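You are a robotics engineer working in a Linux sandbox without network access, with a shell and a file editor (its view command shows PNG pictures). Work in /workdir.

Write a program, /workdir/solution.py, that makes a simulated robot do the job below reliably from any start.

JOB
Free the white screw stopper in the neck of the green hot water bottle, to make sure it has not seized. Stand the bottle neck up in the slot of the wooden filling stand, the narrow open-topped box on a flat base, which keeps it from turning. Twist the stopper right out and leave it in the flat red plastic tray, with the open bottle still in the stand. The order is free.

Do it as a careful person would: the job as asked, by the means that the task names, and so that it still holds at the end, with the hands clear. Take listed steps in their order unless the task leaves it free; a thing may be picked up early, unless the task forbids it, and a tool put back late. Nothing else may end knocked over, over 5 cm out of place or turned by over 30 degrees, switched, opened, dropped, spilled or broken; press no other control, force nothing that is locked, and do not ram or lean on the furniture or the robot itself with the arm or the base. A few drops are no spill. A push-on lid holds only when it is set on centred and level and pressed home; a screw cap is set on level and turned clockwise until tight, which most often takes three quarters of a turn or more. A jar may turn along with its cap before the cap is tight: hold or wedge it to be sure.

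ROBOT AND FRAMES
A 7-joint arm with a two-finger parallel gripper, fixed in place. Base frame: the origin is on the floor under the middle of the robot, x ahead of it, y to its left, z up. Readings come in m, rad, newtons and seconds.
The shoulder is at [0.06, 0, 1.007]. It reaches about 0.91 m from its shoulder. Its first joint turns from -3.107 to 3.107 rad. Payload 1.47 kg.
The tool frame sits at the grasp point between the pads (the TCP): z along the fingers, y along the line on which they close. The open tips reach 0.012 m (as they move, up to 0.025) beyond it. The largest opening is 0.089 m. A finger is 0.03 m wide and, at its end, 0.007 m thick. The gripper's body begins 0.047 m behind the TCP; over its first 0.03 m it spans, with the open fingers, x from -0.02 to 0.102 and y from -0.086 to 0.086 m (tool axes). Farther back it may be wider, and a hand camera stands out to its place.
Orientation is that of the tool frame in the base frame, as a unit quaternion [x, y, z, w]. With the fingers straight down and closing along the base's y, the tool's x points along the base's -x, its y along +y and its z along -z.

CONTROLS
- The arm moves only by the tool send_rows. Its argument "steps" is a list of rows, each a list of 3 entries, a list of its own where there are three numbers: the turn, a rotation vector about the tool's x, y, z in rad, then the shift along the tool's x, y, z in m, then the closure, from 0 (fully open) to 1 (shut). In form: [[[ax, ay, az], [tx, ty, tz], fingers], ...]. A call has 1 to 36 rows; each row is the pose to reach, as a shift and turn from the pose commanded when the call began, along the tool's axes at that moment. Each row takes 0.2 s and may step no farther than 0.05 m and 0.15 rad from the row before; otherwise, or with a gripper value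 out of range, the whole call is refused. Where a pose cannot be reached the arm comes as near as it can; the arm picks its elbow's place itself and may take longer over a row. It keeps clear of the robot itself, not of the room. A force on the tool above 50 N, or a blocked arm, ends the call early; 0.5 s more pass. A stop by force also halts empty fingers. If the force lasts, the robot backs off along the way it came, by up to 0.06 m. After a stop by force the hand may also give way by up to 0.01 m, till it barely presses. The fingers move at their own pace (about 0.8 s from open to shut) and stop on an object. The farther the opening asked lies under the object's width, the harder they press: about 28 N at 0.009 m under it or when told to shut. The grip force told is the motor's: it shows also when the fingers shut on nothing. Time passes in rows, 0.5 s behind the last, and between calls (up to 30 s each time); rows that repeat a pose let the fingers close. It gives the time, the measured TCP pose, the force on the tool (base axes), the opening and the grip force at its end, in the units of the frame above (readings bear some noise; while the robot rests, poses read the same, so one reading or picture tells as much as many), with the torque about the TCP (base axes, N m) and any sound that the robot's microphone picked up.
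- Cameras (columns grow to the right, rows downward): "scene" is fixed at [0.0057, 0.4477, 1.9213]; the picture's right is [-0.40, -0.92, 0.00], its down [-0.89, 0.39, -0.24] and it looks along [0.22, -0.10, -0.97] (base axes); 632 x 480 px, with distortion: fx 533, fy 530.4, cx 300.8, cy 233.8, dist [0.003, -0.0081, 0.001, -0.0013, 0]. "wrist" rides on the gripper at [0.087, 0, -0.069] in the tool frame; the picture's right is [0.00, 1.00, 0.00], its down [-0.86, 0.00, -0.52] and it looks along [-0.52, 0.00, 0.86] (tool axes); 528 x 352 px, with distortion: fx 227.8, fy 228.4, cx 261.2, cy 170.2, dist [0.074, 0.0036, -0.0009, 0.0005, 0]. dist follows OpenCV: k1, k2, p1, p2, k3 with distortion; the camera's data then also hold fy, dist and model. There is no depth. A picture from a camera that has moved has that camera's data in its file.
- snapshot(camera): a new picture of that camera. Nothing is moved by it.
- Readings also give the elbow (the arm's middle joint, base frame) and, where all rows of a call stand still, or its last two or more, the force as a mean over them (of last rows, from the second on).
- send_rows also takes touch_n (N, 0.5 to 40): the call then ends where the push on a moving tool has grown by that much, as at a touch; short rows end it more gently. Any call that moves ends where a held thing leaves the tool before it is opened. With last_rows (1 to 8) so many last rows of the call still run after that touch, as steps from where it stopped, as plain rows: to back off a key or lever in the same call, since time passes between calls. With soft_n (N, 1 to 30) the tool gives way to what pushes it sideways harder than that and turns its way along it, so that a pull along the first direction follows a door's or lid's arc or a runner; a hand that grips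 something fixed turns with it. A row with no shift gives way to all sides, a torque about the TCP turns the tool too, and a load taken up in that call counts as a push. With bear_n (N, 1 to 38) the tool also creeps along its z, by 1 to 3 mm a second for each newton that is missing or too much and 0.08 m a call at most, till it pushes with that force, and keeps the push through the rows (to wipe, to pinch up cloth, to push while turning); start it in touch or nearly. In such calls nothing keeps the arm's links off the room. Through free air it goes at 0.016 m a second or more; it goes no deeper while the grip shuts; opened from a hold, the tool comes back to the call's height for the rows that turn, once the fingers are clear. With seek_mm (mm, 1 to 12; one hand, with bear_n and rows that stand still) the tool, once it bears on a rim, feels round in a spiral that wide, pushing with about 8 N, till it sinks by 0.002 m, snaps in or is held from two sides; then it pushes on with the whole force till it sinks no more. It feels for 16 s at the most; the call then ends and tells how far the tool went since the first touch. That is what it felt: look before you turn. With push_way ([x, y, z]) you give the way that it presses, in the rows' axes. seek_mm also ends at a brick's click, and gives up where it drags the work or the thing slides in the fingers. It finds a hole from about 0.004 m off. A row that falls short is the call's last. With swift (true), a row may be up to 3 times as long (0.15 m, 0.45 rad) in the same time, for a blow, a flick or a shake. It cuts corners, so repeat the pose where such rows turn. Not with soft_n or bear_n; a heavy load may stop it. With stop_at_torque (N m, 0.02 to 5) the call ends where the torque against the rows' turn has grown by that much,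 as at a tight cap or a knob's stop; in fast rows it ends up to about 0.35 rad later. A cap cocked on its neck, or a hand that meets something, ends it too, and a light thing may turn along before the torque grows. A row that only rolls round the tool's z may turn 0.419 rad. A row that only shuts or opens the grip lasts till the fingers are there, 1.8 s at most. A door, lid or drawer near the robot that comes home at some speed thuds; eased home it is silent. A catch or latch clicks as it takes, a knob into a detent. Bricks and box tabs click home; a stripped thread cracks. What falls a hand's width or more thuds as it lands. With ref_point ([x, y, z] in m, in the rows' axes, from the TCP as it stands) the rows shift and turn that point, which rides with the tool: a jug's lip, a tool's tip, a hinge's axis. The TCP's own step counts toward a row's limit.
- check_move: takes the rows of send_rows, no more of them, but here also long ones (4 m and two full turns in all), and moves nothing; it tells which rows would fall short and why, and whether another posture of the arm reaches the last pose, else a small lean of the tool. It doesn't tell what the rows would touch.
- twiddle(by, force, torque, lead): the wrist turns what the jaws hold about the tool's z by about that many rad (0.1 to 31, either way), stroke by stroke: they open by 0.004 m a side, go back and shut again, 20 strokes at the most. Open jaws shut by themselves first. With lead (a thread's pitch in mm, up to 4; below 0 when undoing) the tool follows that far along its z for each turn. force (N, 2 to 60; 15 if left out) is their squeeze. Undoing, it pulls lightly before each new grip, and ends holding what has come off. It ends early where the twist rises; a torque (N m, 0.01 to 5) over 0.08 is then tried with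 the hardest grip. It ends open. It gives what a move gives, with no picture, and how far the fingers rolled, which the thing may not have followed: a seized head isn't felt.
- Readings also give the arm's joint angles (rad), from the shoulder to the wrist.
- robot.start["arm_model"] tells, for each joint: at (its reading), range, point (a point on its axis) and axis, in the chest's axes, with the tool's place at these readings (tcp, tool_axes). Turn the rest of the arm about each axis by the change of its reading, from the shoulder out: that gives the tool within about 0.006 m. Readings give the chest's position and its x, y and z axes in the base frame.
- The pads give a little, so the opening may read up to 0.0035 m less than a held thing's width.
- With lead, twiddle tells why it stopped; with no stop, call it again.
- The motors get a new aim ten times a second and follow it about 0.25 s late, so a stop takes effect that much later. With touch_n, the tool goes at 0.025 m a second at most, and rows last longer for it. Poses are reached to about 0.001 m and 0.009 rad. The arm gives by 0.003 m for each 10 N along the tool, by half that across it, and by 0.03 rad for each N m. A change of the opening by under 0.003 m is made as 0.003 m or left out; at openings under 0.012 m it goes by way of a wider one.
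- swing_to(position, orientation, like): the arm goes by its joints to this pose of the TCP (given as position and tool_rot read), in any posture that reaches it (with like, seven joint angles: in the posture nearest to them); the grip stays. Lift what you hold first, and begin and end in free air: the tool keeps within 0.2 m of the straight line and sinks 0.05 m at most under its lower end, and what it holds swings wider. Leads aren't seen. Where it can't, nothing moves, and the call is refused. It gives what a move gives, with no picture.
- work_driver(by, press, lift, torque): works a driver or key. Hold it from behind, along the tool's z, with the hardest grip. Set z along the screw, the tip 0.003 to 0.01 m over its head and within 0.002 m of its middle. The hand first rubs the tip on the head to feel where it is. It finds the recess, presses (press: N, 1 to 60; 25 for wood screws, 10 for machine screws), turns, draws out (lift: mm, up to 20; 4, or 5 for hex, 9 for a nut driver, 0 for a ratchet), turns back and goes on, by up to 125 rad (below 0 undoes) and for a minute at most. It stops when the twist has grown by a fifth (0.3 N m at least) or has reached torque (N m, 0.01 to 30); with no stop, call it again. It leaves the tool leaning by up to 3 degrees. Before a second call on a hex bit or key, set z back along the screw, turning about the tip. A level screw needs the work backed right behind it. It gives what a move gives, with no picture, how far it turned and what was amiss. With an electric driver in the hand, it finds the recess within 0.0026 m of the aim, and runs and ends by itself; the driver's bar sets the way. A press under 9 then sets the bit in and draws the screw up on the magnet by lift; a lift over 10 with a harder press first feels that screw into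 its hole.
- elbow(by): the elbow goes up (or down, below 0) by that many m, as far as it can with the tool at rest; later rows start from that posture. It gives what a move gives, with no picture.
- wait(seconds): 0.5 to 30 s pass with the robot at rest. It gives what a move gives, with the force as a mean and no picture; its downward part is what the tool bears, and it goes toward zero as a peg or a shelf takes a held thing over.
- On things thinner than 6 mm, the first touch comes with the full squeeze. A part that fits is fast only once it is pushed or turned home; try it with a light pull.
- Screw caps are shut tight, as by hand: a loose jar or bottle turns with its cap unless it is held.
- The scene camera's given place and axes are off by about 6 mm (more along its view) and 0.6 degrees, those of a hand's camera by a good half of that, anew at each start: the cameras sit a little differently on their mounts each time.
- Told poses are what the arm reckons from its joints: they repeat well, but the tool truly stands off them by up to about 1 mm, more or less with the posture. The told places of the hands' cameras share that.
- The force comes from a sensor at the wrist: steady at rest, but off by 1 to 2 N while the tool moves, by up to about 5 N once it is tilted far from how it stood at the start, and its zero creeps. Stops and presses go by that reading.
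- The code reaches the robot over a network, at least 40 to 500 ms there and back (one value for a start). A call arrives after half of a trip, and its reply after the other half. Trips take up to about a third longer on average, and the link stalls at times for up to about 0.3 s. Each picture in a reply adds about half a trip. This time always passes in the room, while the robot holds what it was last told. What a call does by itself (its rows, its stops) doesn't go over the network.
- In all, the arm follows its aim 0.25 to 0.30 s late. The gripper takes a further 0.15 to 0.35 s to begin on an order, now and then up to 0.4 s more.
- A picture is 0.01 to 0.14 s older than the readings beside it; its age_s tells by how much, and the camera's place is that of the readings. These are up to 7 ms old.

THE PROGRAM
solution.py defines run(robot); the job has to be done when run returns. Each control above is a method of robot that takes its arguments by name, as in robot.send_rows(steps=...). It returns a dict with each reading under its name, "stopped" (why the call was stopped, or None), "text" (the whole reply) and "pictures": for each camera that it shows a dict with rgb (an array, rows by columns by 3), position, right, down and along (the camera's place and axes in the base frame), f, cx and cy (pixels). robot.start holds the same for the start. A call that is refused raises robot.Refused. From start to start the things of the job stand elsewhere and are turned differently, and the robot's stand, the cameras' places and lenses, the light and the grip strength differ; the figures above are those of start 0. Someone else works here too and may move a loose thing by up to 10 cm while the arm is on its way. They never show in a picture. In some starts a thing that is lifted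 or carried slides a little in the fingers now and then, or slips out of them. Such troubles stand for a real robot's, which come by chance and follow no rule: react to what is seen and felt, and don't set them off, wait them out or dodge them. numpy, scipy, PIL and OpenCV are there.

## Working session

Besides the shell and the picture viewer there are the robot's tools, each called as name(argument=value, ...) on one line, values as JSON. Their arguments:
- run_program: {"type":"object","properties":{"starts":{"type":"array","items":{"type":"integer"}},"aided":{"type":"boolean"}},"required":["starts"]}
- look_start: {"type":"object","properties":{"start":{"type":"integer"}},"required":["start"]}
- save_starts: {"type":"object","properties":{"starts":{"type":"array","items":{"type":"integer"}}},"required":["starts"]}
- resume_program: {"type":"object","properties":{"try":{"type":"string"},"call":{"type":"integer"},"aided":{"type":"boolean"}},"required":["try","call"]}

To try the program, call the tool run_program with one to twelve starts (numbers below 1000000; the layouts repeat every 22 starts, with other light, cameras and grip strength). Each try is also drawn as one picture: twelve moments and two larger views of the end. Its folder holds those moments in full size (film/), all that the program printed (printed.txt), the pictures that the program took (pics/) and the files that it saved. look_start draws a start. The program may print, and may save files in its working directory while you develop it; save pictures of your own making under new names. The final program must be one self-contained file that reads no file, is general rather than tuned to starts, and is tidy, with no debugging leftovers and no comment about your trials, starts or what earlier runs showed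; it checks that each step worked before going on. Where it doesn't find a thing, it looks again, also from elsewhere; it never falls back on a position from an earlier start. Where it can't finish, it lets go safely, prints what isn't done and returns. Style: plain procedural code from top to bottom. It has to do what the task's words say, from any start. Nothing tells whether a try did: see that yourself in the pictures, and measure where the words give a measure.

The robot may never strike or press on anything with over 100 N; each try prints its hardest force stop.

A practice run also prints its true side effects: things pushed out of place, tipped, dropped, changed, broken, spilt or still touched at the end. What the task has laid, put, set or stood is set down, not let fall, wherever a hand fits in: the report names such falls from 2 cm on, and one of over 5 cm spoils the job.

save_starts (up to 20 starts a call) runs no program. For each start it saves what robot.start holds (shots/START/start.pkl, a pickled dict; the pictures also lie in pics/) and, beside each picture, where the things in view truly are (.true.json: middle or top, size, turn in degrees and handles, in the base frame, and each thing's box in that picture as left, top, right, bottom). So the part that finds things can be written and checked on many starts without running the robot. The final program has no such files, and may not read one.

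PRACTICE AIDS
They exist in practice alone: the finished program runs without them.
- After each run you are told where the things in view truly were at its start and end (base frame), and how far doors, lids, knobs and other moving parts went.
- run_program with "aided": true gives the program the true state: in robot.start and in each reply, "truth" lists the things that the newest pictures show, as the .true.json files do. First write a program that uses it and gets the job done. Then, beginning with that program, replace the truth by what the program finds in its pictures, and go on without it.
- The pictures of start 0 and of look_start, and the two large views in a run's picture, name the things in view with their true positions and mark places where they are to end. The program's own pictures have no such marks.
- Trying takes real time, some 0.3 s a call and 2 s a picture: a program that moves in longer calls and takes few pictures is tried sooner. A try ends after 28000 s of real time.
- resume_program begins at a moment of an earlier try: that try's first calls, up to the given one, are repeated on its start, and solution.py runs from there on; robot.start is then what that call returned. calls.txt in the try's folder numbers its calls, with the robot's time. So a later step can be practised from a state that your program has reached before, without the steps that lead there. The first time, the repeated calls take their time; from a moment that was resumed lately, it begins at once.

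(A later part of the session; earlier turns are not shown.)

```bash
cd /workdir && cat dev/p1_vision.py dev/p2_motion.py
```

```text
"""Stand the hot water bottle in the filling stand, unscrew its stopper and set that in the red tray.

Things are found by fitting their outlines to the hand camera's pictures. A pose is a pair
(position, rotation matrix) in the base frame. A thing's origin is the middle of its top outline,
and its x axis runs along its long side.
"""
import cv2
import numpy as np
from scipy.ndimage import gaussian_filter1d, map_coordinates
from scipy.spatial.transform import Rotation

UP = np.array([0.0, 0.0, 1.0])

# The workplace (m, N).
TABLE_Z = 0.72
BOTTLE_HEIGHT = 0.316
SLOT_DEPTH = 0.130
STAND_Z = TABLE_Z + 0.148
SEATED_Z = STAND_Z - SLOT_DEPTH + BOTTLE_HEIGHT
TRAY_Z = TABLE_Z + 0.02
TAB_OVER_RIM = 0.0035
THREAD_LEAD = 0.004
BOTTLE_WEIGHT = 3.0

# The robot (m, rad).
SHOULDER = np.array([0.06, 0.0, 1.007])
HAND_LENGTH = 0.247
WRIST_OFFSET = 0.076
ARM_SPAN = 0.632
FULL_OPENING = 0.0887
CAMERA_PLACE = np.array([0.087, 0.0, -0.069])
CAMERA_AXES = np.array([[0.0, -0.8555, -0.5178], [1.0, 0.0, 0.0], [0.0, -0.5178, 0.8555]])
CAMERA_DOUBT = np.array([0.003, 0.003, 0.005, 0.005, 0.005, 0.005])

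# How things are handled (m, rad, N).
CLEAR_Z = TABLE_Z + BOTTLE_HEIGHT + 0.1
NECK_TILT = 0.8
NECK_DEPTH = 0.034
CARRY_Z = STAND_Z + BOTTLE_HEIGHT - NECK_DEPTH + 0.025
CARRY = dict(step=0.025, swing=0.11)
TAB_ENTRY = 0.024
TAB_OPENING = 0.0115
STROKE_END = -2.5
TOUCH = 3.5

# How far a fit may shift (m) and turn (rad) a thing, along and about the base's axes.
STANDING = np.array([0.05, 0.05, 1e-4, 1e-4, 1e-4, 0.5])
UPRIGHT = np.array([0.05, 0.05, 0.02, 1e-4, 1e-4, 0.5])
LOOSE = np.array([0.05, 0.05, 0.05, 0.3, 0.3, 0.5])
# The share of an outline that has to fit, and the grey levels by which a white spot has to stand out.
GOOD_FIT = 0.6
WHITE_CONTRAST = 70


# ---------------------------------------------------------------- geometry

def turn(vector):
    return Rotation.from_rotvec(vector).as_matrix()


def turn_vector(matrix):
    return Rotation.from_matrix(matrix).as_rotvec()


def wrap(angle, period=2 * np.pi):
    return (angle + period / 2) % period - period / 2


def nearest(angle, wanted, period=np.pi):
    """Of the angles that differ from this one by whole periods, the nearest to the wanted one."""
    return wanted + wrap(angle - wanted, period)


def unit(vectors):
    return vectors / np.maximum(np.linalg.norm(vectors, axis=-1, keepdims=True), 1e-12)


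def level(yaw):
    return np.array([np.cos(yaw), np.sin(yaw), 0.0])


def yaw_of(axes):
    return np.arctan2(axes[1, 0], axes[0, 0])


def direction(a, b):
    return np.arctan2(b[1] - a[1], b[0] - a[0])


def bearing(point):
    return direction(SHOULDER, point)


def at_height(point, z):
    return np.array([point[0], point[1], z])


def placed(points, pose):
    return np.asarray(points) @ pose[1].T + pose[0]


def relative(pose, frame):
    return (pose[0] - frame[0]) @ frame[1], frame[1].T @ pose[1]


def gap(a, b):
    """Level distance between two points."""
    return float(np.hypot(a[0] - b[0], a[1] - b[1]))


# ---------------------------------------------------------------- what the things look like
# An outline has a row for each edge point: its place, and the normal from bright to dark.

def oval(a, b, z, side, count):
    t = (np.arange(count) + 0.5) * 2 * np.pi / count
    normals = unit(np.c_[b * np.cos(t), a * np.sin(t), 0 * t])
    return np.c_[a * np.cos(t), b * np.sin(t), 0 * t + z, side * normals]


def oblong(a, b, z, side, along, across):
    rows = []
    for sign in (-1, 1):
        rows += [[u * a, sign * b, z, 0, sign * side, 0] for u in np.linspace(-0.8, 0.8, along)]
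        rows += [[sign * a, u * b, z, sign * side, 0, 0] for u in np.linspace(-0.5, 0.5, across)]
    return np.array(rows)


def is_green(r, g, b):
    return (g > 1.05 * r) & (b > 0.85 * r) & (g > 0.9 * b)


def is_wood(r, g, b):
    return (r > 0.97 * g) & (r > 1.12 * b) & (g > 0.55 * r)


def is_red(r, g, b):
    return (r > 1.35 * g) & (b > 0.85 * g) & (r > 1.2 * b)


def is_pale(r, g, b):
    return np.minimum(np.minimum(r, g), b) > 0.7 * np.maximum(np.maximum(r, g), b)


RIM = np.vstack([oval(0.0372, 0.0288, 0, 1, 48), oval(0.0338, 0.0261, 0, -1, 48)])
TAB = oblong(0.0139, 0.003, TAB_OVER_RIM, 1, 10, 3)
DISC = np.array([row for row in oval(0.0151, 0.0151, -0.0382, 1, 32) if abs(row[4]) > 0.45])
WALLS = np.vstack([oblong(0.1107, 0.0312, 0, 1, 24, 8), oblong(0.102, 0.023, 0, -1, 24, 8)])
LIP = oblong(0.09, 0.06, 0, 1, 20, 16)

# top is searched for and edges is fitted, both in the RGB mix tone. The colour has to show at
# patch and not at around. least is the lowest search score that counts as a find.
MOUTH = dict(top=RIM, edges=RIM, tone=(0, 0, 1), least=0.3,
             colour=is_green, patch=oval(0.031, 0.024, 0, 1, 24))
BOTTLE = dict(MOUTH, top=np.vstack([RIM, TAB]), edges=np.vstack([RIM, TAB, DISC]))
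STOPPER = dict(top=TAB, tone=(1, 0, 0), least=0.45,
               colour=is_pale, patch=oblong(0.01, 0.001, 0, 1, 5, 1))
STAND = dict(top=WALLS, edges=WALLS, tone=(0.3, 0.4, 0.3), least=0.45,
             colour=is_wood, patch=oblong(0.106, 0.027, 0, 1, 9, 3))
TRAY = dict(top=LIP, edges=LIP, tone=(1, -1.5, 0.5), least=0.45,
            colour=is_red, patch=oblong(0.078, 0.048, 0, 1, 9, 5), around=oblong(0.108, 0.078, 0, 1, 9, 5))


# ---------------------------------------------------------------- seeing

def project(points, picture, mount):
    """Pixels of base-frame points. mount is the hand camera's shift and turn off its told place."""
    axes = np.c_[picture["right"], picture["down"], picture["along"]]
    local = ((points - picture["position"]) @ axes - mount[:3]) @ turn(mount[3:])
    depth = np.maximum(local[..., 2], 1e-3)
    x, y = np.clip(local[..., 0] / depth, -3, 3), np.clip(local[..., 1] / depth, -3, 3)
    k1, k2, p1, p2, k3 = picture["dist"]
    r2 = x * x + y * y
    gain = 1 + r2 * (k1 + r2 * (k2 + r2 * k3))
    u = x * gain + 2 * p1 * x * y + p2 * (r2 + 2 * x * x)
    v = y * gain + p1 * (r2 + 2 * y * y) + 2 * p2 * x * y
    return np.stack([picture["f"] * u + picture["cx"], picture["fy"] * v + picture["cy"]], axis=-1)


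def tool_pose(picture):
    """Where the tool was when the hand camera took this picture."""
    axes = np.c_[picture["right"], picture["down"], picture["along"]] @ CAMERA_AXES.T
    return picture["position"] - axes @ CAMERA_PLACE, turn(turn_vector(axes))


def aim_point(picture, z):
    """Where the camera's line of sight meets the level z."""
    return picture["position"] + picture["along"] * (z - picture["position"][2]) / picture["along"][2]


def hide(picture, points, mount):
    """Marks what lies behind the hull of these points as not to be seen."""
    hull = cv2.convexHull(np.round(project(points, picture, mount)).astype(np.int32))
    cv2.fillConvexPoly(picture["clear"], hull, 0)


def hide_fingers(picture, opening, mount):
    for side in (-1, 1):
        corners = [[x, side * (opening / 2 + y), z] for x in (-0.018, 0.018)
                   for y, z in ((-0.003, 0.026), (0.011, 0.026), (-0.003, -0.06), (0.04, -0.06))]
        hide(picture, placed(corners, tool_pose(picture)), mount)


def plan_view(picture, mount, centre, half, cell):
    """The picture laid onto the level square around centre, and where that shows anything."""
    ticks = np.arange(-round(half / cell), round(half / cell) + 1) * cell
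    x, y = np.meshgrid(ticks, ticks)
    pixels = project(np.dstack([x, y, 0 * x]) + centre, picture, mount).astype(np.float32)
    rgb = cv2.remap(picture["rgb"].astype(np.float32), pixels, None, cv2.INTER_LINEAR,
                    borderMode=cv2.BORDER_REPLICATE)
    return rgb, cv2.remap(picture["clear"], pixels, None, cv2.INTER_NEAREST) > 0


def stamp(points, values, cell, radius):
    """A square template that holds the values at the points."""
    template = np.zeros((2 * radius + 1, 2 * radius + 1, values.shape[1]), np.float32)
    spots = points[:, :2] / cell + radius
    for corner in ((0, 0), (0, 1), (1, 0), (1, 1)):
        index = np.floor(spots).astype(int) + corner
        share = np.prod(1 - np.abs(spots - index), axis=1)
        np.add.at(template, (index[:, 1], index[:, 0]), values * share[:, None] / len(points))
    return template


def search(picture, mount, thing, centre, half, cell, yaws=np.radians(np.arange(0, 180, 4))):
    """The best match for a level thing at centre's height and within half of it: (score, pose)."""
    radius = int(np.linalg.norm(thing.get("around", thing["top"])[:, :2], axis=1).max() / cell) + 2
    rgb, shown = plan_view(picture, mount, centre, half + radius * cell, cell)
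    tone = cv2.GaussianBlur(rgb @ np.float32(thing["tone"]), (0, 0), 0.8)
    fall = -np.dstack(np.gradient(tone)[::-1]) * shown[..., None]
    fall = np.float32(fall / (np.linalg.norm(fall, axis=2, keepdims=True) + 3))
    coloured = thing["colour"](*np.moveaxis(rgb, 2, 0))
    best = (-np.inf, None)
    for yaw in yaws:
        axes = turn(UP * yaw)
        edges = stamp(thing["top"][:, :3] @ axes.T, (thing["top"][:, 3:] @ axes.T)[:, :2], cell, radius)
        patch = stamp(thing["patch"][:, :3] @ axes.T, np.ones((1, 1)), cell, radius)
        tint = cv2.matchTemplate(np.float32(coloured | ~shown), patch, cv2.TM_CCORR)
        if "around" in thing:
            around = stamp(thing["around"][:, :3] @ axes.T, np.ones((1, 1)), cell, radius)
            tint -= 2 * cv2.matchTemplate(np.float32(coloured & shown), around, cv2.TM_CCORR)
        scores = cv2.matchTemplate(fall, edges, cv2.TM_CCORR) * np.maximum(tint, 0)
        _, score, _, spot = cv2.minMaxLoc(scores)
        if score > best[0]:
            best = (score, (centre + np.r_[(np.array(spot) - len(scores) // 2) * cell, 0], axes))
    return best


def trace(picture, mount, thing, pose, reach):
    """Edges within reach pixels of the outline: (outline points, pixels, normals, count in view)."""
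    points, normals = thing["edges"][:, :3], thing["edges"][:, 3:]
    pixels = project(placed(points, pose), picture, mount)
    along = project(placed(points + 1e-4 * np.cross(UP, normals), pose), picture, mount) - pixels
    outward = project(placed(points + 1e-4 * normals, pose), picture, mount) - pixels
    across = unit(along[:, ::-1] * [-1, 1])
    across *= np.sign(np.sum(across * outward, axis=1))[:, None]
    steps = np.arange(-reach - 2, reach + 2.01, 0.25)
    samples = np.moveaxis(pixels[:, None] + across[:, None] * steps[:, None], 2, 0)[::-1]
    tone = map_coordinates(picture["rgb"] @ np.array(thing["tone"], float), samples, mode="nearest")
    in_view = map_coordinates(picture["clear"], samples, order=0).all(axis=1)
    fall = -4 * gaussian_filter1d(tone, 2, order=1, axis=1)
    peak = np.argmax(fall[:, 8:-8], axis=1) + 8
    before, at, after = (fall[np.arange(len(peak)), peak + k] for k in (-1, 0, 1))
    found = in_view & (at > before) & (at > after) & (at > 3)
    shift = steps[peak] + 0.125 * (before - after) / np.minimum(before - 2 * at + after, -1e-9)
    return points[found], (pixels + across * shift[:, None])[found], across[found], in_view.sum()


def adjusted(pose, change):
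    return pose[0] + change[:3], turn(change[3:6]) @ pose[1]


def misfit(unknowns, pose, pictures, traces):
    """Pixel errors. The unknowns: change of pose, camera mount, and a small shift for each picture."""
    errors = []
    for k, (picture, (points, pixels, across, _)) in enumerate(zip(pictures, traces)):
        points = placed(points, adjusted(pose, unknowns)) + unknowns[12 + 3 * k:15 + 3 * k]
        errors.append(np.sum((project(points, picture, unknowns[6:12]) - pixels) * across, axis=1))
    return np.concatenate(errors)


def fit(eye, thing, pictures, pose, freedom, reach=3, guesses=None):
    """Fits the pose to the pictures, which may each have their own guess: (share that fits, pose).

    Several pictures that agree also tell how the camera sits on the hand; eye keeps that.
    """
    guesses = guesses or [pose]
    start = np.r_[np.zeros(6), eye["mount"], np.zeros(3 * len(pictures))]
    prior = np.diag(np.r_[freedom, np.ones(6), np.full(3 * len(pictures), 4e-4)] ** -2.0)
    prior[6:12, 6:12] = eye["certainty"]
    count = len(start) if len(pictures) > 1 else 6
    unknowns = start.copy()
    for width in (reach, reach, 2, 1.5):
        traces = [trace(picture, unknowns[6:12], thing, guess, width) for picture, guess in zip(pictures, guesses)]
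        if min(len(found[0]) for found in traces) < 8:
            return 0.0, pose
        for _ in range(5):
            errors = misfit(unknowns, pose, pictures, traces)
            slopes = np.array([misfit(unknowns + nudge, pose, pictures, traces) - errors
                               for nudge in 1e-6 * np.eye(len(start))[:count]]) / 1e-6
            weights = 1 / (max(0.4, 1.5 * np.median(np.abs(errors))) ** 2 + errors ** 2)
            stiffness = (slopes * weights) @ slopes.T + prior[:count, :count]
            unknowns[:count] -= np.linalg.solve(
                stiffness, slopes @ (weights * errors) + (prior @ (unknowns - start))[:count])
        guesses = [adjusted(pose, unknowns)] * len(pictures)
    in_view = sum(max(found[3], 0.6 * len(thing["edges"])) for found in traces)
    share = np.sum(np.abs(misfit(unknowns, pose, pictures, traces)) < 1) / in_view
    if len(pictures) > 1:
        if (unknowns - start) @ prior @ (unknowns - start) > 45:
            return 0.0, pose
        if share > GOOD_FIT:
            eye.update(mount=unknowns[6:12], certainty=np.linalg.inv(np.linalg.inv(stiffness)[6:12, 6:12]))
    return share, guesses[-1]


def ranked(findings):
    """(score, pose) pairs, the best first."""
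    return sorted(findings, key=lambda found: -found[0])


def sight(eye, picture, thing, centre, half, freedom=STANDING, heights=(0.0,)):
    """The thing's pose, if the picture shows it within half of centre, near one of these heights over that."""
    if picture["camera"] == "scene":
        eye = dict(eye, mount=np.zeros(6))
    cell = max((picture["position"][2] - centre[2]) / picture["f"], half / 250)
    matches = [search(picture, eye["mount"], thing, centre + z * UP, half, cell) for z in heights]
    fits = ranked(fit(eye, thing, [picture], guess, freedom) for score, guess in matches if score > thing["least"])
    return fits[0][1] if fits and fits[0][0] > GOOD_FIT else None


def white_spot(eye, pictures, centre, half, heights=(0.0,)):
    """The pose of the clearest white spot of the stopper's size that all pictures show, or None."""
    cell = 0.003
    best = (WHITE_CONTRAST, None)
    for z in heights:
        layers = []
        for picture in pictures:
            rgb, shown = plan_view(picture, eye["mount"], centre + z * UP, half, cell)
            white = np.maximum(2 * rgb.min(axis=2) - rgb.max(axis=2), 0)
            layers.append(cv2.morphologyEx(white, cv2.MORPH_TOPHAT, np.ones((17, 17))) * shown)
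        narrow = np.min(layers, axis=0)
        _, contrast, _, peak = cv2.minMaxLoc(cv2.GaussianBlur(narrow, (0, 0), 3))
        if contrast > best[0]:
            cells = np.argwhere(narrow.T > contrast / 2)
            cells = cells[np.linalg.norm(cells - peak, axis=1) < 15]
            length = np.linalg.svd(cells - cells.mean(axis=0))[2][0]
            middle = centre + np.r_[(cells.mean(axis=0) - len(narrow) // 2) * cell, z]
            best = (contrast, (middle, turn(UP * np.arctan2(length[1], length[0]))))
    return best[1]


def look(arm, camera="wrist", past_fingers=False):
    picture = dict(arm["robot"].snapshot(camera=camera)["pictures"][camera], camera=camera)
    picture["clear"] = np.ones(picture["rgb"].shape[:2], np.uint8)
    if camera == "wrist":
        picture["clear"][-20:] = 0
        if not past_fingers:
            hide_fingers(picture, arm["reply"]["width"], arm["eye"]["mount"])
    return picture


# ---------------------------------------------------------------- moving

def hand(heading, tilt):
    """Tool axes: fingers tilted from straight down toward the heading, the camera on that side."""
    return np.c_[level(heading), np.cross(level(heading), UP), -UP] @ turn([0, tilt, 0])


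def heading_of(axes):
    return np.arctan2(axes[0, 1], -axes[1, 1])


def measured(reply):
    return np.array(reply["position"]), Rotation.from_quat(reply["tool_rot"]).as_matrix()


def in_reach(position, axes):
    wrist = (position - SHOULDER) @ axes - [0, 0, HAND_LENGTH]
    return np.hypot(wrist[2], np.hypot(*wrist[:2]) - WRIST_OFFSET) <= ARM_SPAN


def drawn_in(position, axes):
    """The pose, moved level toward the shoulder as far as it takes to be in reach."""
    while not in_reach(position, axes) and gap(position, SHOULDER) > 0.3:
        position = position - 0.001 * level(bearing(position))
    return position, axes


def send(arm, poses, **options):
    """Runs through the poses. False if the arm was stopped or fell short."""
    for first in range(0, len(poses), 36):
        origin, frame = arm["aim"]
        part = poses[first:first + 36]
        rows = [[turn_vector(frame.T @ axes).round(6).tolist(), ((position - origin) @ frame).round(6).tolist(),
                 arm["closure"]] for position, axes in part]
        arm["reply"] = arm["robot"].send_rows(steps=rows, **options)
        position, axes = arm["aim"] = measured(arm["reply"])
        lag = np.r_[position - part[-1][0], turn_vector(axes @ part[-1][1].T)]
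        if arm["reply"]["stopped"] or np.linalg.norm(lag[:3]) > 0.005 or np.linalg.norm(lag[3:]) > 0.05:
            return False
        # Rows count from the commanded pose, which is tracked here and eased toward the readings.
        arm["aim"] = adjusted(part[-1], 0.3 * lag)
    return True


def glide(arm, position, axes=None, spin=0.0, step=0.035, swing=0.13, rest=0, **options):
    """A straight move, in steps up to step and swing, that turns by spin about the vertical on its way."""
    origin, frame = arm["aim"]
    lean = np.zeros(3) if axes is None else turn_vector(frame.T @ turn(-spin * UP) @ axes)
    length = max(np.linalg.norm(position - origin) / step, (np.linalg.norm(lean) + abs(spin)) / swing)
    count = int(np.ceil(length)) + 2
    speeds = np.minimum(np.minimum(np.arange(1, count + 1), np.arange(count, 0, -1)), 3)
    shares = np.r_[np.cumsum(speeds) / speeds.sum(), np.ones(rest)]
    poses = [drawn_in(origin + (position - origin) * s, turn(spin * s * UP) @ frame @ turn(lean * s)) for s in shares]
    return send(arm, poses, **options)


def rise(arm, height, **options):
    return glide(arm, arm["aim"][0] + height * UP, **options)


def rise_to(arm, z, **options):
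    """Goes straight up to the level z, unless the hand is that high already."""
    return arm["aim"][0][2] > z - 0.005 or glide(arm, at_height(arm["aim"][0], z), **options)


def travel(arm, position, heading, tilt, **options):
    """Glides to a pose, turning the way that keeps the last joint off its ends."""
    origin, frame = arm["aim"]
    roll = arm["reply"]["joint angles"][6]
    wound = wrap(heading_of(frame) - bearing(origin) + roll) - roll
    spin = wrap(heading - bearing(position)) - wound + wrap(bearing(position) - bearing(origin))
    return glide(arm, position, hand(heading, tilt), spin, **options)


def chain(model, joints):
    """The tool's pose at these joint angles, and its Jacobian."""
    origin, frame = SHOULDER * UP, np.eye(3)
    points, axes = [], []
    for point, axis, angle in zip(np.array(model["point"]), unit(np.array(model["axis"])), joints - model["at"]):
        points.append(origin + frame @ point)
        axes.append(frame @ axis)
        frame = frame @ turn(axis * angle)
        origin = points[-1] - frame @ point
    tip = origin + frame @ model["tcp"]
    return tip, frame @ np.transpose(model["tool_axes"]), np.c_[np.cross(axes, tip - points), axes].T


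def posture(model, position, axes):
    """Joint angles for a tool pose, with the elbow straight up."""
    joints = np.array([bearing(position), 0, 0, 1.6, 0, 1.3, -wrap(heading_of(axes) - bearing(position))])
    for _ in range(60):
        tip, frame, slopes = chain(model, joints)
        error = np.r_[position - tip, turn_vector(axes @ frame.T), -0.02 * joints[2]]
        slopes = np.vstack([slopes, 0.02 * np.eye(7)[2]])
        step = np.linalg.solve(slopes.T @ slopes + 2e-4 * np.eye(7), slopes.T @ error)
        joints = np.clip(joints + step / max(1, np.abs(step).max() / 0.25), *np.transpose(model["range"]))
    return joints


def swing_over(arm, position, heading, tilt):
    """Goes through free air to a pose and ends with the elbow up, which straight moves let drift."""
    position, axes = drawn_in(position, hand(heading, tilt))
    joints = posture(arm["robot"].start["arm_model"], position, axes)
    try:
        arm["reply"] = arm["robot"].swing_to(position=position.tolist(), like=joints.tolist(),
                                             orientation=Rotation.from_matrix(axes).as_quat().tolist())
    except arm["robot"].Refused:
        return travel(arm, position, heading, tilt, rest=1)
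    arm["aim"] = measured(arm["reply"])
    return not arm["reply"]["stopped"]


def hover(arm, position, heading, tilt):
    """Takes the hand to a place to look from, by a way above the bottle."""
    rise_to(arm, CLEAR_Z, step=0.025)
    require(arm["aim"][0][2] > CLEAR_Z - 0.03, "the hand could not rise")
    require(swing_over(arm, position, heading, tilt), "the arm could not get to a place to look from")


def fingers(arm, opening):
    """Sets the opening and gives the width that the fingers came to."""
    arm["closure"] = float(np.clip(1 - opening / FULL_OPENING, 0, 1))
    send(arm, [arm["aim"]] * 3)
    return arm["reply"]["width"]


def take(arm, thinnest, thickest):
    """Shuts the fingers and notes where. They open again unless they stop at a width in this range."""
    arm["taken"] = (arm["aim"], arm["reply"]["width"])
    if not thinnest < fingers(arm, 0) < thickest:
        fingers(arm, arm["taken"][1])
    return holds(arm)


def upward_force(arm):
    arm["reply"] = arm["robot"].wait(seconds=0.6)
    return arm["reply"].get("mean force", arm["reply"]["ft_force"])[2]


def holds(arm):
    return arm["closure"] == 1 and arm["reply"]["width"] > 0.003


def require(condition, trouble):
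    if not condition:
        raise RuntimeError(trouble)
```

```bash
cd /workdir && cat dev/w.sh dev/mk.sh dev/footer.py dev/drop.py dev/belief.py dev/f2.py; ls runs/017_start49; cat runs/017_start49/printed.txt | tail -20; wc -l runs/017_start49/calls.txt
```

```text
# very compact log: dir from to
awk -v a=$2 -v b=$3 '/^[0-9]+ /{n=$1} n>=a&&n<=b' $1/log.txt | sed -E 's/ (T|St)\[[^ ]*//g; s/lean \[-?0.0, -?0.0\]//; s/  +/ /g; s/\[ /[/g; s/stopped in row [0-9]+: the force on the tool changed b/TOUCH/; s/ j3,7 / j /; s/([0-9]{3})\.[0-9]?/\1/g; s/ t [0-9.]+ / /; s/ F \[[^]]*\]//' | awk '/^ /{printf "%s;",$0;next}{printf "\n%s",$0}' | sed -E 's/ search ([A-Z]{3})[A-Z]* ([0-9.]+) [^;]*;/ s\1\2/g' | cut -c1-${4:-200}; echo
cd /workdir; cat dev/p1_vision.py dev/p2_motion.py dev/p3_task.py "$@" > solution.py; python3 -m py_compile solution.py


# ---- dev logging
import pickle as _pk, sys as _sys, traceback as _tb
np.set_printoptions(precision=1,suppress=True,linewidth=200)
_n=[0]
def _log(*a):
    with open('log.txt','a') as f: print(*a,file=f)
def _who():
    f=_sys._getframe(2);names=[]
    while f:
        n=f.f_code.co_name
        if n=='run': break
        if n not in('send','glide','look','w','swing_over','<genexpr>','<listcomp>'): names.append(n)
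        f=f.f_back
    return '<'.join(names[:2])
def _tr(r):
    k={'hot water bottle':'B','hot water bottle stopper':'S','filling stand':'St','finished plaques tray':'T'}
    return ' '.join(f"{k[t['name']]}{[int(round(x*1000)) for x in t['centre']]}y{t['yaw']:.0f}t{t['tilt']}".replace(', ',',') for t in r.get('truth',[]) if t['name'] in k)
class _R:
    def __init__(s,r): s.r=r;s.start=r.start;s.Refused=r.Refused
    def __getattr__(s,n):
        def w(**k):
            r=getattr(s.r,n)(**k);_n[0]+=1
            if n=='snapshot':
                _pk.dump(r,open('%03d.pkl'%_n[0],'wb'));_log(_n[0],'snap',k['camera'],_who(),_tr(r))
            elif 'position' in r:
                snd=[l for l in r['text'].split('\n') if 'sound' in l or 'reach' in l or 'heard' in l]
                _log(_n[0],_who(),'t',r['t'],np.array(r['position'])*1000,'F',np.array(r.get('mean force',r['ft_force'])),'w',r['width'],'j3,7',r['joint angles'][2],r['joint angles'][6],(r['stopped'] or '')[:50],snd or '',_tr(r))
            return r
        return w
_fit,_search,_run=fit,search,run
def _nm(t): return [k for k,v in globals().items() if v is t][0]
def fit(eye,thing,pics,*a,**k):
    q,p=_fit(eye,thing,pics,*a,**k)
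    _log('    fit',_nm(thing),len(pics),'%.2f'%q,p[0]*1000,'yaw %.1f'%np.degrees(yaw_of(p[1])),'lean',np.degrees(p[1][:2,2]).round(2).tolist(),eye['mount']*1000 if len(pics)>1 else '');return q,p
def search(pic,m,thing,*a):
    q,p=_search(pic,m,thing,*a);_log('    search',_nm(thing),'%.2f'%q,p[0]*1000,'yaw %.0f'%np.degrees(yaw_of(p[1])));return q,p
def run(robot):
    try: _run(_R(robot))
    except Exception: _log(_tb.format_exc());print(_tb.format_exc()[-300:])
_ws=white_spot
def white_spot(*a):
    p=_ws(*a);_log('    spot',p and (p[0]*1000,round(np.degrees(yaw_of(p[1])))));return p

# ---- dev fault injection: let go part way through a chosen move
_getattr=_R.__getattr__
_done=[]
def _layout(s):
    b=[t for t in s.start['truth'] if t['name']=='hot water bottle'][0]
    return int(round(b['yaw']))
def _ga(s,n):
    inner=_getattr(s,n)
    def w(**k):
        for i,(who,f) in enumerate(FAULTS.get(_layout(s),[])):
            if n=='send_rows' and i not in _done and _who()==who and k['steps'][0][2]==1 and (who!='rise<unscrew' or abs(k['steps'][-1][1][2])>0.03):
                _done.append(i);_log('FAULT',who,f)
                inner(**dict(k,steps=k['steps'][:max(1,int(f*len(k['steps'])))]))
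                z=[0,0,0]
                inner(steps=[[z,z,0.0 if 'tray' not in who and 'unscrew' not in who else 0.87]]*3);r=inner(steps=[[z,z,1]]*3)
                return dict(r,stopped='the held thing left the tool')
        return inner(**k)
    return w
_R.__getattr__=_ga

# ---- dev: false beliefs stand in for moved things
_used=[]
def _bend(name):
    f=globals()[name]
    def w(arm,*a):
        r=f(arm,*a)
        for i,(who,d,yaw) in enumerate(BELIEF.get(_layout(arm['robot']),[])):
            if who==name and i not in _used:
                _used.append(i);_log('BELIEF',who,d,yaw)
                return r[0]+turn(-np.pi/4*UP)@np.r_[d,0],turn(UP*yaw)@r[1]
        return r
    globals()[name]=w
for _k in('find_stand','recheck_stand','find_tray','find_bottle'): _bend(_k)
_nh=neck_heading;_wide=[]
def neck_heading(b):
    return nearest(yaw_of(b[1])+np.pi/2,bearing(b[0])) if _wide else _nh(b)
_run1=_run
def _run(robot):
    if _layout(robot) in WIDE: _wide.append(1)
    _run1(robot)
FAULTS={-88:[('rise_to<carry_bottle',0.4),('travel<set_in_tray',0.2)],137:[('travel<set_in_tray',0.3)],121:[('travel<set_in_tray',0.45)],168:[('travel<set_in_tray',0.6)],113:[('travel<set_in_tray',0.38)],90:[('rise_to<unscrew',1.0)]}
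BELIEF={137:[('find_stand',(0.03,0.08),0.35)],121:[('recheck_stand',(0.03,0.0),0)],168:[('find_tray',(0.07,0.07),0.3),('find_bottle',(0.05,0.08),0.5)],90:[('find_stand',(-0.09,-0.03),-0.3)],
 -76:[('recheck_stand',(0.0,0.065),0)],87:[('recheck_stand',(0.0,0.03),0),('find_tray',(0.0,-0.1),0)]}
WIDE=[113]
001.pkl
002.pkl
004.pkl
006.pkl
007.pkl
009.pkl
011.pkl
013.pkl
018.pkl
020.pkl
022.pkl
024.pkl
026.pkl
028.pkl
032.pkl
034.pkl
036.pkl
039.pkl
054.pkl
070.pkl
082.pkl
084.pkl
089.pkl
092.pkl
094.pkl
calls.txt
film
film.png
log.txt
pics
printed.txt
solution.py
Done: the open bottle stands in the slot and the stopper is in the tray.
95 runs/017_start49/calls.txt
```

```bash
cd /workdir && sh dev/w.sh runs/017_start49 28 96 220
```

```text
28 snap wrist held_bottle<sink B[402,332,896]y135t0 S[402,333,1030]y135t0 fit BOTTLE 1 0.91 [401 331 1054] yaw 135 lean [-0.09, 0.15] ;
29 fingers<carry_bottle [404 330 1021 ] w 0.0887 j -0.703 -2.187 B[403,331,896]y135t0 S[403,331,1029]y135t0
30 rise_to<hover [404 330 1136] w 0.0887 j -0.675 -1.995 B[403,331,896]y135t0 S[403,331,1029]y135t0
31 travel<hover [383 350 1136 ] w 0.0887 j 1.627 1.616 B[403,331,896]y135t0 S[403,331,1029]y135t0
32 snap wrist find_bottle<stand_bottle B[403,331,896]y135t0 S[403,331,1029]y135t0 sBOT0.46 sBOT0.57 sBOT0.86 fit BOTTLE 1 0.95 [400 331 1053 ] yaw 135 ; fit BOTTLE 1 0.95 [400 331 1052] yaw 135 ; fit BOTTLE 1 0.95 [400 3
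33 hover<measure [400 331 1136] w 0.0887 j 0.302 -1.59 B[403,331,896]y135t0 S[403,331,1029]y135t0
34 snap wrist measure<move_stopper B[403,331,896]y135t0 S[403,331,1029]y135t0 sMOU0.53 sMOU0.31 sMOU0.32 fit MOUTH 1 0.81 [401 330 1054 ] yaw 136 ; fit MOUTH 1 0.80 [401 330 1053] yaw 136 ; fit MOUTH 1 0.66 [398 331 1057
35 hover<measure [400 331 1136 ] w 0.0887 j 0.286 1.545 B[403,331,896]y135t0 S[403,331,1029]y135t0
36 snap wrist measure<move_stopper B[403,331,896]y135t0 S[403,331,1029]y135t0 sMOU0.55 sMOU0.40 sMOU0.31 fit MOUTH 1 0.83 [400 330 1053] yaw 134 ; fit MOUTH 1 0.59 [400 331 1053 ] yaw 133 ; fit MOUTH 1 0.83 [400 330 1053
37 fingers<unscrew [400 331 1136 ] w 0.0244 j 0.286 1.543 B[403,331,896]y135t0 S[403,331,1029]y135t0
38 hover<find_neck [400 331 1136 ] w 0.0244 j 0.286 1.56 B[403,331,896]y135t0 S[403,331,1029]y135t0
39 snap wrist find_neck<unscrew B[403,331,896]y135t0 S[403,331,1029]y135t0 sMOU0.52 fit MOUTH 1 0.87 [400 330 1054 ] yaw 135 ; sSTO0.88
40 upward_force<unscrew [400 331 1136 ] w 0.0244 j 0.286 1.56 B[403,331,896]y135t0 S[403,331,1029]y135t0
41 travel<take_tab [401 329 1095] w 0.0244 j 0.283 1.541 B[403,331,896]y135t0 S[403,331,1029]y135t0
42 rise<take_tab [401 329 1074] w 0.0244 j 0.283 1.541 B[402,331,896]y135t0 S[402,331,1029]y135t0
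43 fingers<take_tab [401 329 1074] w 0.0116 j 0.283 1.532 B[403,331,896]y135t0 S[403,331,1029]y135t0
44 take_tab<unscrew [400 330 1052] w 0.0116 j 0.284 1.534 B[403,331,896]y135t0 S[403,331,1029]y135t0
45 fingers<take [400 330 1052] w 0.0061 j 0.284 1.543 B[402,331,896]y135t0 S[401,330,1029]y135t0
46 rise<unscrew [401 330 1055] w 0.0061 j 0.279 -2.503 B[402,331,896]y138t0 S[401,330,1032]y7t0
47 rise<unscrew [401 331 1060] w 0.0061 j 0.279 -2.505 B[400,331,901]y137t0 S[401,331,1037]y7t0
48 upward_force<unscrew [401 330 1061] w 0.0061 j 0.279 -2.505 B[400,331,903]y137t0 S[401,331,1038]y7t0
49 rise<unscrew [401 331 1055] w 0.0061 j 0.279 -2.505 B[400,331,896]y137t0 S[401,331,1032]y7t0
50 fingers<unscrew [401 331 1055] w 0.0119 j 0.279 -2.505 B[400,331,896]y136t0 S[400,331,1032]y7t0
51 rise_to<unscrew [401 330 1136] w 0.0119 j 0.284 -2.496 B[400,331,896]y136t0 S[400,331,1032]y7t0
52 fingers<unscrew [401 330 1136] w 0.0241 j 0.284 -2.496 B[400,331,896]y136t0 S[400,331,1032]y7t0
53 hover<find_neck [400 331 1136] w 0.0241 j 0.272 0.648 B[400,331,896]y136t0 S[400,331,1032]y7t0
54 snap wrist find_neck<unscrew B[400,331,896]y136t0 S[400,331,1032]y7t0 sMOU0.55 fit MOUTH 1 0.88 [398 330 1054 ] yaw 136 ; sSTO0.89
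55 upward_force<unscrew [400 331 1136] w 0.0241 j 0.272 0.648 B[400,331,896]y136t0 S[400,331,1032]y7t0
56 travel<take_tab [397 330 1094] w 0.0241 j 0.272 0.634 B[400,331,896]y136t0 S[400,331,1032]y7t0
57 rise<take_tab [397 330 1074] w 0.0241 j 0.272 0.632 B[400,331,896]y136t0 S[400,331,1032]y7t0
58 fingers<take_tab [397 330 1074] w 0.0119 j 0.272 0.634 B[400,331,896]y136t0 S[400,331,1032]y7t0
59 take_tab<unscrew [399 330 1053] w 0.0119 j 0.272 0.63 B[400,331,896]y136t0 S[400,331,1032]y7t0
60 fingers<take [398 331 1053] w 0.0061 j 0.272 0.632 B[400,331,896]y136t0 S[400,331,1032]y8t0
61 rise<unscrew [399 330 1055] w 0.0061 j 0.262 -2.503 B[399,330,896]y136t0 S[399,330,1034]y-172t0
62 rise<unscrew [398 330 1061] w 0.0061 j 0.262 -2.503 B[399,330,896]y136t0 S[399,330,1040]y-173t0
63 upward_force<unscrew [398 330 1061] w 0.0061 j 0.262 -2.503 B[399,330,896]y136t0 S[399,330,1040]y-173t0
FAULT rise_to<unscrew 1.0
64 rise_to<unscrew [398 330 1136] w 0.0061 j 0.267 -2.496 B[399,330,896]y136t0 S[398,330,1115]y-173t0
65 rise_to<unscrew [398 330 1136 ] w 0.0119 j 0.267 -2.494 B[399,330,896]y136t0 S[399,330,1033]y-173t0
66 rise_to<unscrew [398 330 1136 ] w 0.0 j 0.267 -2.494 B[399,330,896]y136t0 S[399,330,1033]y-173t0
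67 fingers<unscrew [398 330 1136 ] w 0.0119 j 0.267 -2.494 B[399,330,896]y136t0 S[399,330,1033]y-173t0
68 fingers<unscrew [398 330 1136 ] w 0.0241 j 0.267 -2.494 B[399,330,896]y136t0 S[399,330,1033]y-173t0
69 hover<find_neck [399 330 1136] w 0.0241 j 0.264 0.646 B[399,330,896]y136t0 S[399,330,1033]y-173t0
70 snap wrist find_neck<unscrew B[399,330,896]y136t0 S[399,330,1033]y-173t0 sMOU0.54 fit MOUTH 1 0.88 [397 329 1054 ] yaw 135 ; sSTO0.89
71 upward_force<unscrew [398 330 1136 ] w 0.0241 j 0.264 0.646 B[399,330,896]y136t0 S[399,330,1033]y-173t0
72 travel<take_tab [395 329 1094] w 0.0241 j 0.264 0.635 B[399,330,896]y136t0 S[399,330,1033]y-173t0
73 rise<take_tab [395 330 1075] w 0.0241 j 0.264 0.634 B[399,330,896]y136t0 S[399,330,1033]y-173t0
74 fingers<take_tab [395 330 1075] w 0.0119 j 0.264 0.634 B[399,330,896]y136t0 S[399,330,1033]y-173t0
75 take_tab<unscrew [397 329 1052] w 0.0119 j 0.264 0.63 B[399,330,896]y136t0 S[399,330,1033]y-173t0
76 fingers<take [397 330 1052] w 0.0061 j 0.264 0.63 B[399,330,896]y136t0 S[399,330,1033]y-172t0
77 rise<unscrew [398 328 1052] w 0.0151 j 0.26 -0.14 stopped in row 8: the torque grew by the amount as B[399,328,896]y158t0 S[399,329,1033]y-148t0
78 rise<unscrew [398 328 1059] w 0.0061 j 0.26 -0.148 B[399,328,896]y158t0 S[399,328,1038]y-128t0
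79 upward_force<unscrew [398 328 1058] w 0.0061 j 0.26 -0.148 B[399,328,896]y158t0 S[399,328,1038]y-128t0
80 rise_to<unscrew [398 328 1135] w 0.0061 j 0.265 -0.141 B[399,328,896]y158t0 S[399,328,1115]y-128t0
81 travel<set_in_tray [611 175 1119] w 0.0061 j -0.009 0.927 B[399,328,896]y158t0 S[612,174,1098]y144t0
82 snap wrist set_in_tray<move_stopper B[399,328,896]y158t0 S[612,174,1098]y144t0 sTRA0.81 fit TRAY 1 1.00 [608 176 740 ] yaw 135 ;
83 travel<set_in_tray [608 177 919] w 0.0061 j -0.005 0.941 B[399,328,896]y158t0 S[609,177,898]y144t0
84 snap wrist set_in_tray<move_stopper B[399,328,896]y158t0 S[609,177,898]y144t0 sTRA0.60 fit TRAY 1 0.90 [608 176 740] yaw 135 ;
85 set_in_tray<move_stopper [607 176 830 ] w 0.0061 j -0.007 0.939 B[399,328,896]y158t0 S[608,176,809]y144t0
86 rise<set_in_tray [608 177 774] w 0.0061 j -0.007 0.937 TOUCH B[399,328,896]y158t0 S[608,176,753]y144t0
87 fingers<set_in_tray [608 177 774] w 0.0307 j -0.007 0.937 B[399,328,896]y158t0 S[608,176,753]y144t0
88 rise_to<set_in_tray [608 177 919] w 0.0307 j -0.01 0.939 B[399,328,896]y158t0 S[608,176,753]y144t0
89 snap wrist set_in_tray<move_stopper B[399,328,896]y158t0 S[608,176,753]y144t0 sTRA0.83 fit TRAY 1 1.00 [608 176 740] yaw 135 ; spot (array([603, 178, 740]), -41);
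90 rise_to<hover [608 176 1135] w 0.0307 j -0.009 0.939 B[399,328,896]y158t0 S[608,176,753]y144t0
91 hover<find_neck [398 329 1136] w 0.0307 j 0.141 1.546 B[399,328,896]y158t0 S[608,176,753]y144t0
92 snap wrist find_neck B[399,328,896]y158t0 S[608,176,753]y144t0 sMOU0.62 fit MOUTH 1 0.83 [397 327 1054 ] yaw 157 ; sSTO0.17
93 hover<find_neck [397 329 1135] w 0.0307 j 0.168 -0.017 B[399,328,896]y158t0 S[608,176,753]y144t0
94 snap wrist find_neck B[399,328,896]y158t0 S[608,176,753]y144t0 sMOU0.80 fit MOUTH 1 1.00 [397 327 1054 ] yaw 158 ; sSTO0.15
95 hover<withdraw [345 219 1266] w 0.0307 j 0.007 -0.016 B[399,328,896]y158t0 S[608,176,753]y144t0
```

View /workdir/runs/017_start49/film.png

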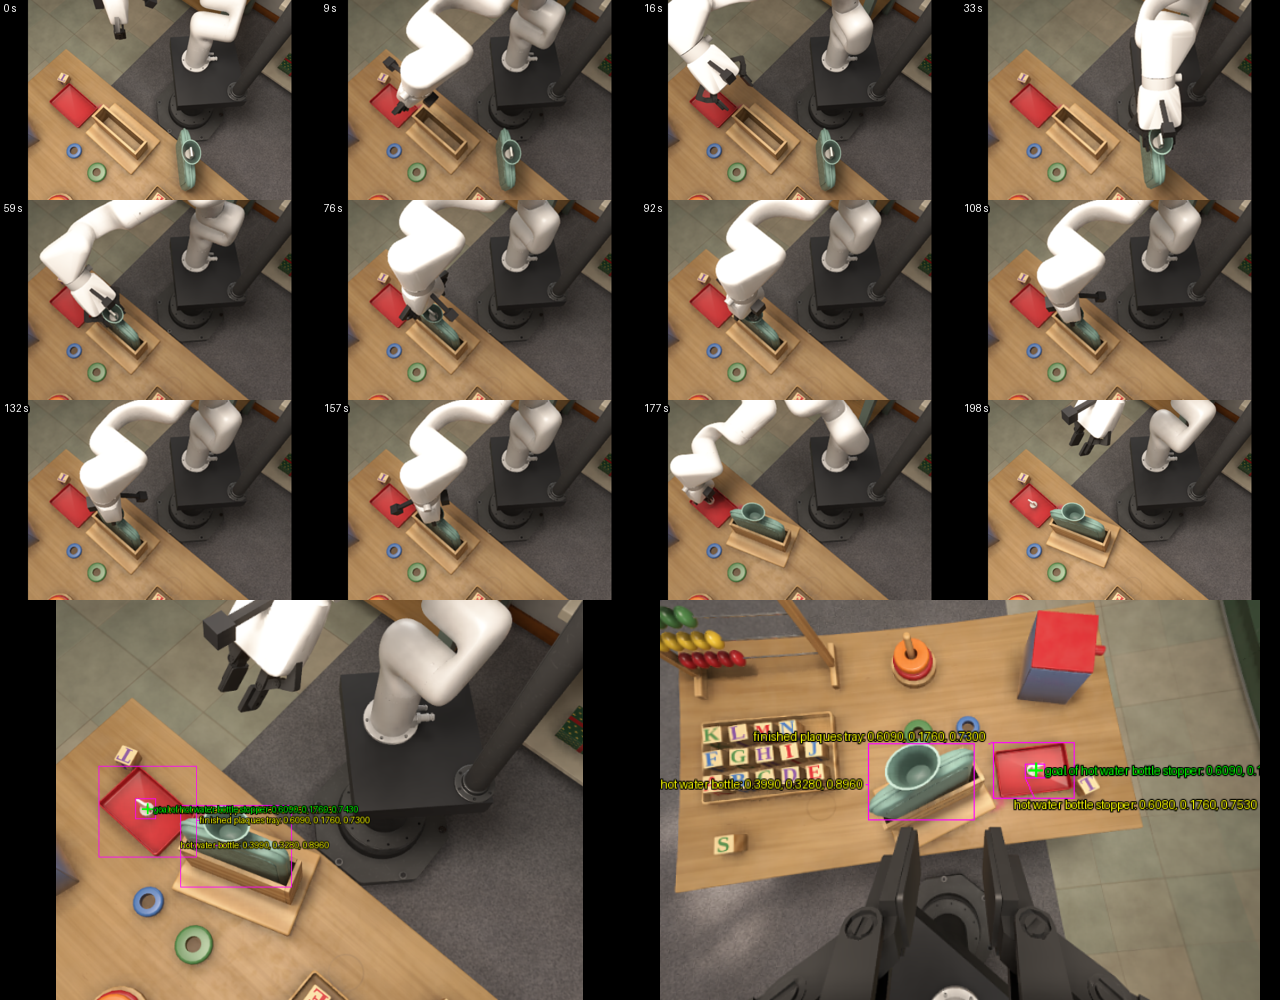

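```bash
cd /workdir && grep -n FAULT runs/017_start45/log.txt; sh dev/w.sh runs/017_start45 64 110 170 | sed -E 's/ B\[[^ ]*//'; echo ------; sh dev/w.sh runs/017_start50 15 36 230
```

```text
131:FAULT travel<set_in_tray 0.3

64 rise<unscrew [408 403 1060] w 0.0061 j 0.269 -2.487 S[409,404,1040]y-166t1
65 upward_force<unscrew [408 402 1060] w 0.0061 j 0.269 -2.487 S[409,403,1040]y-166t1
66 rise_to<unscrew [408 402 1136] w 0.0061 j 0.283 -2.478 S[409,403,1115]y-166t1
FAULT travel<set_in_tray 0.3
67 travel<set_in_tray [463 355 1131] w 0.0061 j 0.145 -1.508 S[464,354,1110]y129t0
68 travel<set_in_tray [463 355 1131] w 0.0122 j 0.145 -1.51 S[466,356,1017]y129t0
69 travel<set_in_tray [463 355 1131] w 0.0 j 0.145 -1.51 S[466,356,1017]y129t0
70 snap wrist set_in_tray<move_stopper S[466,356,1017]y129t0 sTRA0.47 fit TRAY 1 0.83 [607 250 740 ] yaw 134 ;
71 fingers<unscrew [463 355 1131] w 0.0239 j 0.145 -1.51 S[466,356,1017]y129t0
72 hover<find_neck [407 403 1135] w 0.0239 j -0.033 1.6 S[466,356,1017]y129t0
73 snap wrist find_neck<unscrew S[466,356,1017]y129t0 sMOU0.59 fit MOUTH 1 0.83 [409 405 1054 ] yaw 135 ; sSTO0.16
74 hover<find_neck [407 403 1136 ] w 0.0239 j 0.023 0.035 S[466,356,1017]y129t0
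75 snap wrist find_neck<unscrew S[466,356,1017]y129t0 sMOU0.77 fit MOUTH 1 1.00 [409 405 1054 ] yaw 135 ; sSTO0.15
76 hover<pick_up_stopper [532 356 1176] w 0.0239 j -0.009 1.475 S[466,356,1017]y129t0
77 fingers<pick_up_stopper [532 356 1176] w 0.0889 j -0.009 1.475 S[466,356,1017]y129t0
78 snap wrist pick_up_stopper<move_stopper S[466,356,1017]y129t0
79 hover<pick_up_stopper [456 258 1176] w 0.0889 j 0.002 1.541 S[466,356,1017]y129t0
80 fingers<pick_up_stopper [456 258 1176] w 0.0889 j 0.002 1.541 S[466,356,1017]y129t0
81 snap wrist pick_up_stopper<move_stopper S[466,356,1017]y129t0 spot (array([654, 125, 756 ]), 88);
82 fingers<pick_up_stopper [456 258 1176] w 0.0502 j 0.002 1.541 S[466,356,1017]y129t0
83 hover<pick_up_stopper [631 120 1135] w 0.0502 j -0.019 1.817 S[466,356,1017]y129t0
84 pick_up_stopper<move_stopper [652 126 790] w 0.0502 j -0.031 1.81 S[466,356,1017]y129t0
85 pick_up_stopper<move_stopper [652 126 782] w 0.0502 j -0.033 1.808 TOUCHy S[466,356,1017]y129t0
86 rise<pick_up_stopper [652 126 787] w 0.0502 j -0.033 1.808 S[466,356,1017]y129t0
87 fingers<take [652 126 787] w 0.0 j -0.033 1.808 S[466,356,1017]y129t0
88 fingers<take [652 126 787] w 0.0502 j -0.033 1.808 S[466,356,1017]y129t0
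89 rise_to<hover [631 120 1136] w 0.0502 j -0.058 1.805 S[466,356,1017]y129t0
90 hover<pick_up_stopper [619 270 1175] w 0.0502 j 0.002 1.29 S[466,356,1017]y129t0
91 fingers<pick_up_stopper [619 270 1175] w 0.0889 j 0.002 1.29 S[466,356,1017]y129t0
92 snap wrist pick_up_stopper<move_stopper S[466,356,1017]y129t0
93 hover<pick_up_stopper [555 170 1176] w 0.0889 j -0.016 1.285 S[466,356,1017]y129t0
94 fingers<pick_up_stopper [555 170 1176] w 0.0889 j -0.014 1.285 S[466,356,1017]y129t0
95 snap wrist pick_up_stopper<move_stopper S[466,356,1017]y129t0 spot (array([653, 126, 756 ]), 44);
96 fingers<pick_up_stopper [555 170 1176 ] w 0.0502 j -0.014 1.286 S[466,356,1017]y129t0
97 hover<pick_up_stopper [630 121 1136] w 0.0502 j -0.038 2.569 S[466,356,1017]y129t0
98 pick_up_stopper<move_stopper [652 125 790] w 0.0502 j -0.023 2.566 S[466,356,1017]y129t0
99 pick_up_stopper<move_stopper [653 126 781] w 0.0502 j -0.026 2.566 TOUCHy S[466,356,1017]y129t0
100 rise<pick_up_stopper [653 126 786] w 0.0502 j -0.026 2.564 S[466,356,1017]y129t0
101 fingers<take [653 126 786] w 0.0 j -0.026 2.564 S[466,356,1017]y129t0
102 fingers<take [653 126 786] w 0.0502 j -0.026 2.564 S[466,356,1017]y129t0
103 rise_to<hover [628 120 1136] w 0.0502 j -0.063 2.56 S[466,356,1017]y129t0
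104 hover<pick_up_stopper [426 424 1176] w 0.0502 j 0.01 1.665 S[466,356,1017]y129t0
105 fingers<pick_up_stopper [426 425 1176 ] w 0.0889 j 0.01 1.665 S[466,356,1017]y129t0
106 snap wrist pick_up_stopper<move_stopper S[466,356,1017]y129t0
107 hover<pick_up_stopper [356 344 1175] w 0.0889 j 0.045 1.785 S[466,356,1017]y129t0
108 fingers<pick_up_stopper [356 345 1175] w 0.0889 j 0.045 1.784 S[466,356,1017]y129t0
109 snap wrist pick_up_stopper<move_stopper S[466,356,1017]y129t0 spot (array([79.3, 61.1, 756 ]), -7);
110 fingers<pick_up_stopper [356 345 1175] w 0.0502 j 0.045 1.784 S[466,356,1017]y129t0

------

15 fingers<take [49.9 604 1001] w 0.0551 j 0.108 -0.981 B[50,605,878]y-76t0 S[50,605,1011]y-76t0
16 rise_to<carry_bottle [49.9 604 1174] w 0.053 j 0.094 -0.485 B[48,608,1050]y-76t1 S[49,610,1183]y-76t1
17 travel<recheck_stand [105 631 1174] w 0.053 j 0.291 1.171 B[108,634,1049]y-134t1 S[110,636,1182]y-134t1
18 snap wrist recheck_stand<carry_bottle B[108,634,1049]y-134t1 S[110,636,1182]y-134t1 sSTA0.67 fit STAND 1 0.96 [294 439 868 ] yaw 134 ;
BELIEF recheck_stand (0.0, 0.065) 0
19 travel<set_in_slot [341 484 1174] w 0.053 j -0.557 -1.688 B[339,487,1050]y-45t1 S[337,488,1183]y-45t1
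20 snap wrist held_bottle<line_up B[339,487,1050]y-45t1 S[337,489,1183]y-45t1 fit BOTTLE 1 0.48 [339 486 1207 ] yaw 136 lean [4.56, -4.43] ; sBOT0.30 sBOT0.34 sBOT0.45 sBOT0.63 sBOT0.67 sBOT0.39 sBOT0.27 sBOT0.22 sBOT0.17 fit BOTT
21 hold_upright<line_up [346 480 1163 ] w 0.053 j -0.555 -1.723 B[342,485,1038]y-45t0 S[342,485,1171]y-45t0
22 snap wrist held_bottle<line_up B[342,485,1038]y-45t0 S[342,485,1171]y-45t0 fit BOTTLE 1 0.96 [340 486 1196] yaw 134 lean [0.02, 0.03] ;
23 hold_upright<line_up [346 480 1163] w 0.053 j -0.555 -1.723 B[342,485,1038]y-45t0 S[342,485,1171]y-45t0
24 snap wrist held_bottle<line_up B[342,485,1038]y-45t0 S[342,485,1171]y-45t0 fit BOTTLE 1 0.96 [340 486 1196] yaw 134 lean [0.0, 0.05] ;
25 rise<sink [346 480 1020] w 0.053 j -0.552 -1.983 TOUCH B[343,485,896]y-45t0 S[342,484,1029]y-45t0
26 snap wrist held_bottle<sink B[343,484,896]y-45t0 S[343,484,1029]y-45t0 fit BOTTLE 1 0.96 [341 485 1054 ] yaw 134 lean [-0.14, 0.09] ;
27 fingers<carry_bottle [346 480 1020] w 0.0884 j -0.552 -1.981 B[343,485,896]y-45t0 S[343,485,1029]y-45t0
28 rise_to<hover [346 480 1135] w 0.0884 j -0.529 -1.77 B[343,485,896]y-45t0 S[343,485,1029]y-45t0
29 hover<find_bottle [367 459 1136] w 0.0884 j 0.023 -1.735 B[343,485,896]y-45t0 S[343,485,1029]y-45t0
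30 snap wrist find_bottle<stand_bottle B[343,485,896]y-45t0 S[343,485,1029]y-45t0 sBOT0.44 sBOT0.57 sBOT0.87 fit BOTTLE 1 1.00 [341 486 1053] yaw 134 ; fit BOTTLE 1 1.00 [341 486 1053] yaw 134 ; fit BOTTLE 1 1.00 [341 486 1053] ya
31 hover<measure [342 486 1136] w 0.0884 j 0.049 -1.3 B[343,485,896]y-45t0 S[343,485,1029]y-45t0
32 snap wrist measure<move_stopper B[343,485,896]y-45t0 S[343,485,1029]y-45t0 sMOU0.63 sMOU0.36 sMOU0.27 fit MOUTH 1 0.92 [341 486 1053 ] yaw 134 ; fit MOUTH 1 0.54 [346 479 1043] yaw 145 ;
33 hover<measure [341 486 1135] w 0.0884 j -0.01 1.833 B[343,485,896]y-45t0 S[343,485,1029]y-45t0
34 snap wrist measure<move_stopper B[343,485,896]y-45t0 S[343,485,1029]y-45t0 sMOU0.64 sMOU0.45 sMOU0.26 fit MOUTH 1 0.84 [342 486 1053 ] yaw 134 ; fit MOUTH 1 0.84 [342 486 1053 ] yaw 134 ; fit MOUTH 2 0.88 [342 486 1054 ] yaw 13
35 fingers<unscrew [341 486 1136] w 0.0235 j -0.01 1.833 B[343,485,896]y-45t0 S[343,485,1029]y-45t0
36 hover<find_neck [341 486 1136] w 0.0235 j -0.01 1.833 B[343,485,896]y-45t0 S[343,485,1029]y-45t0
```

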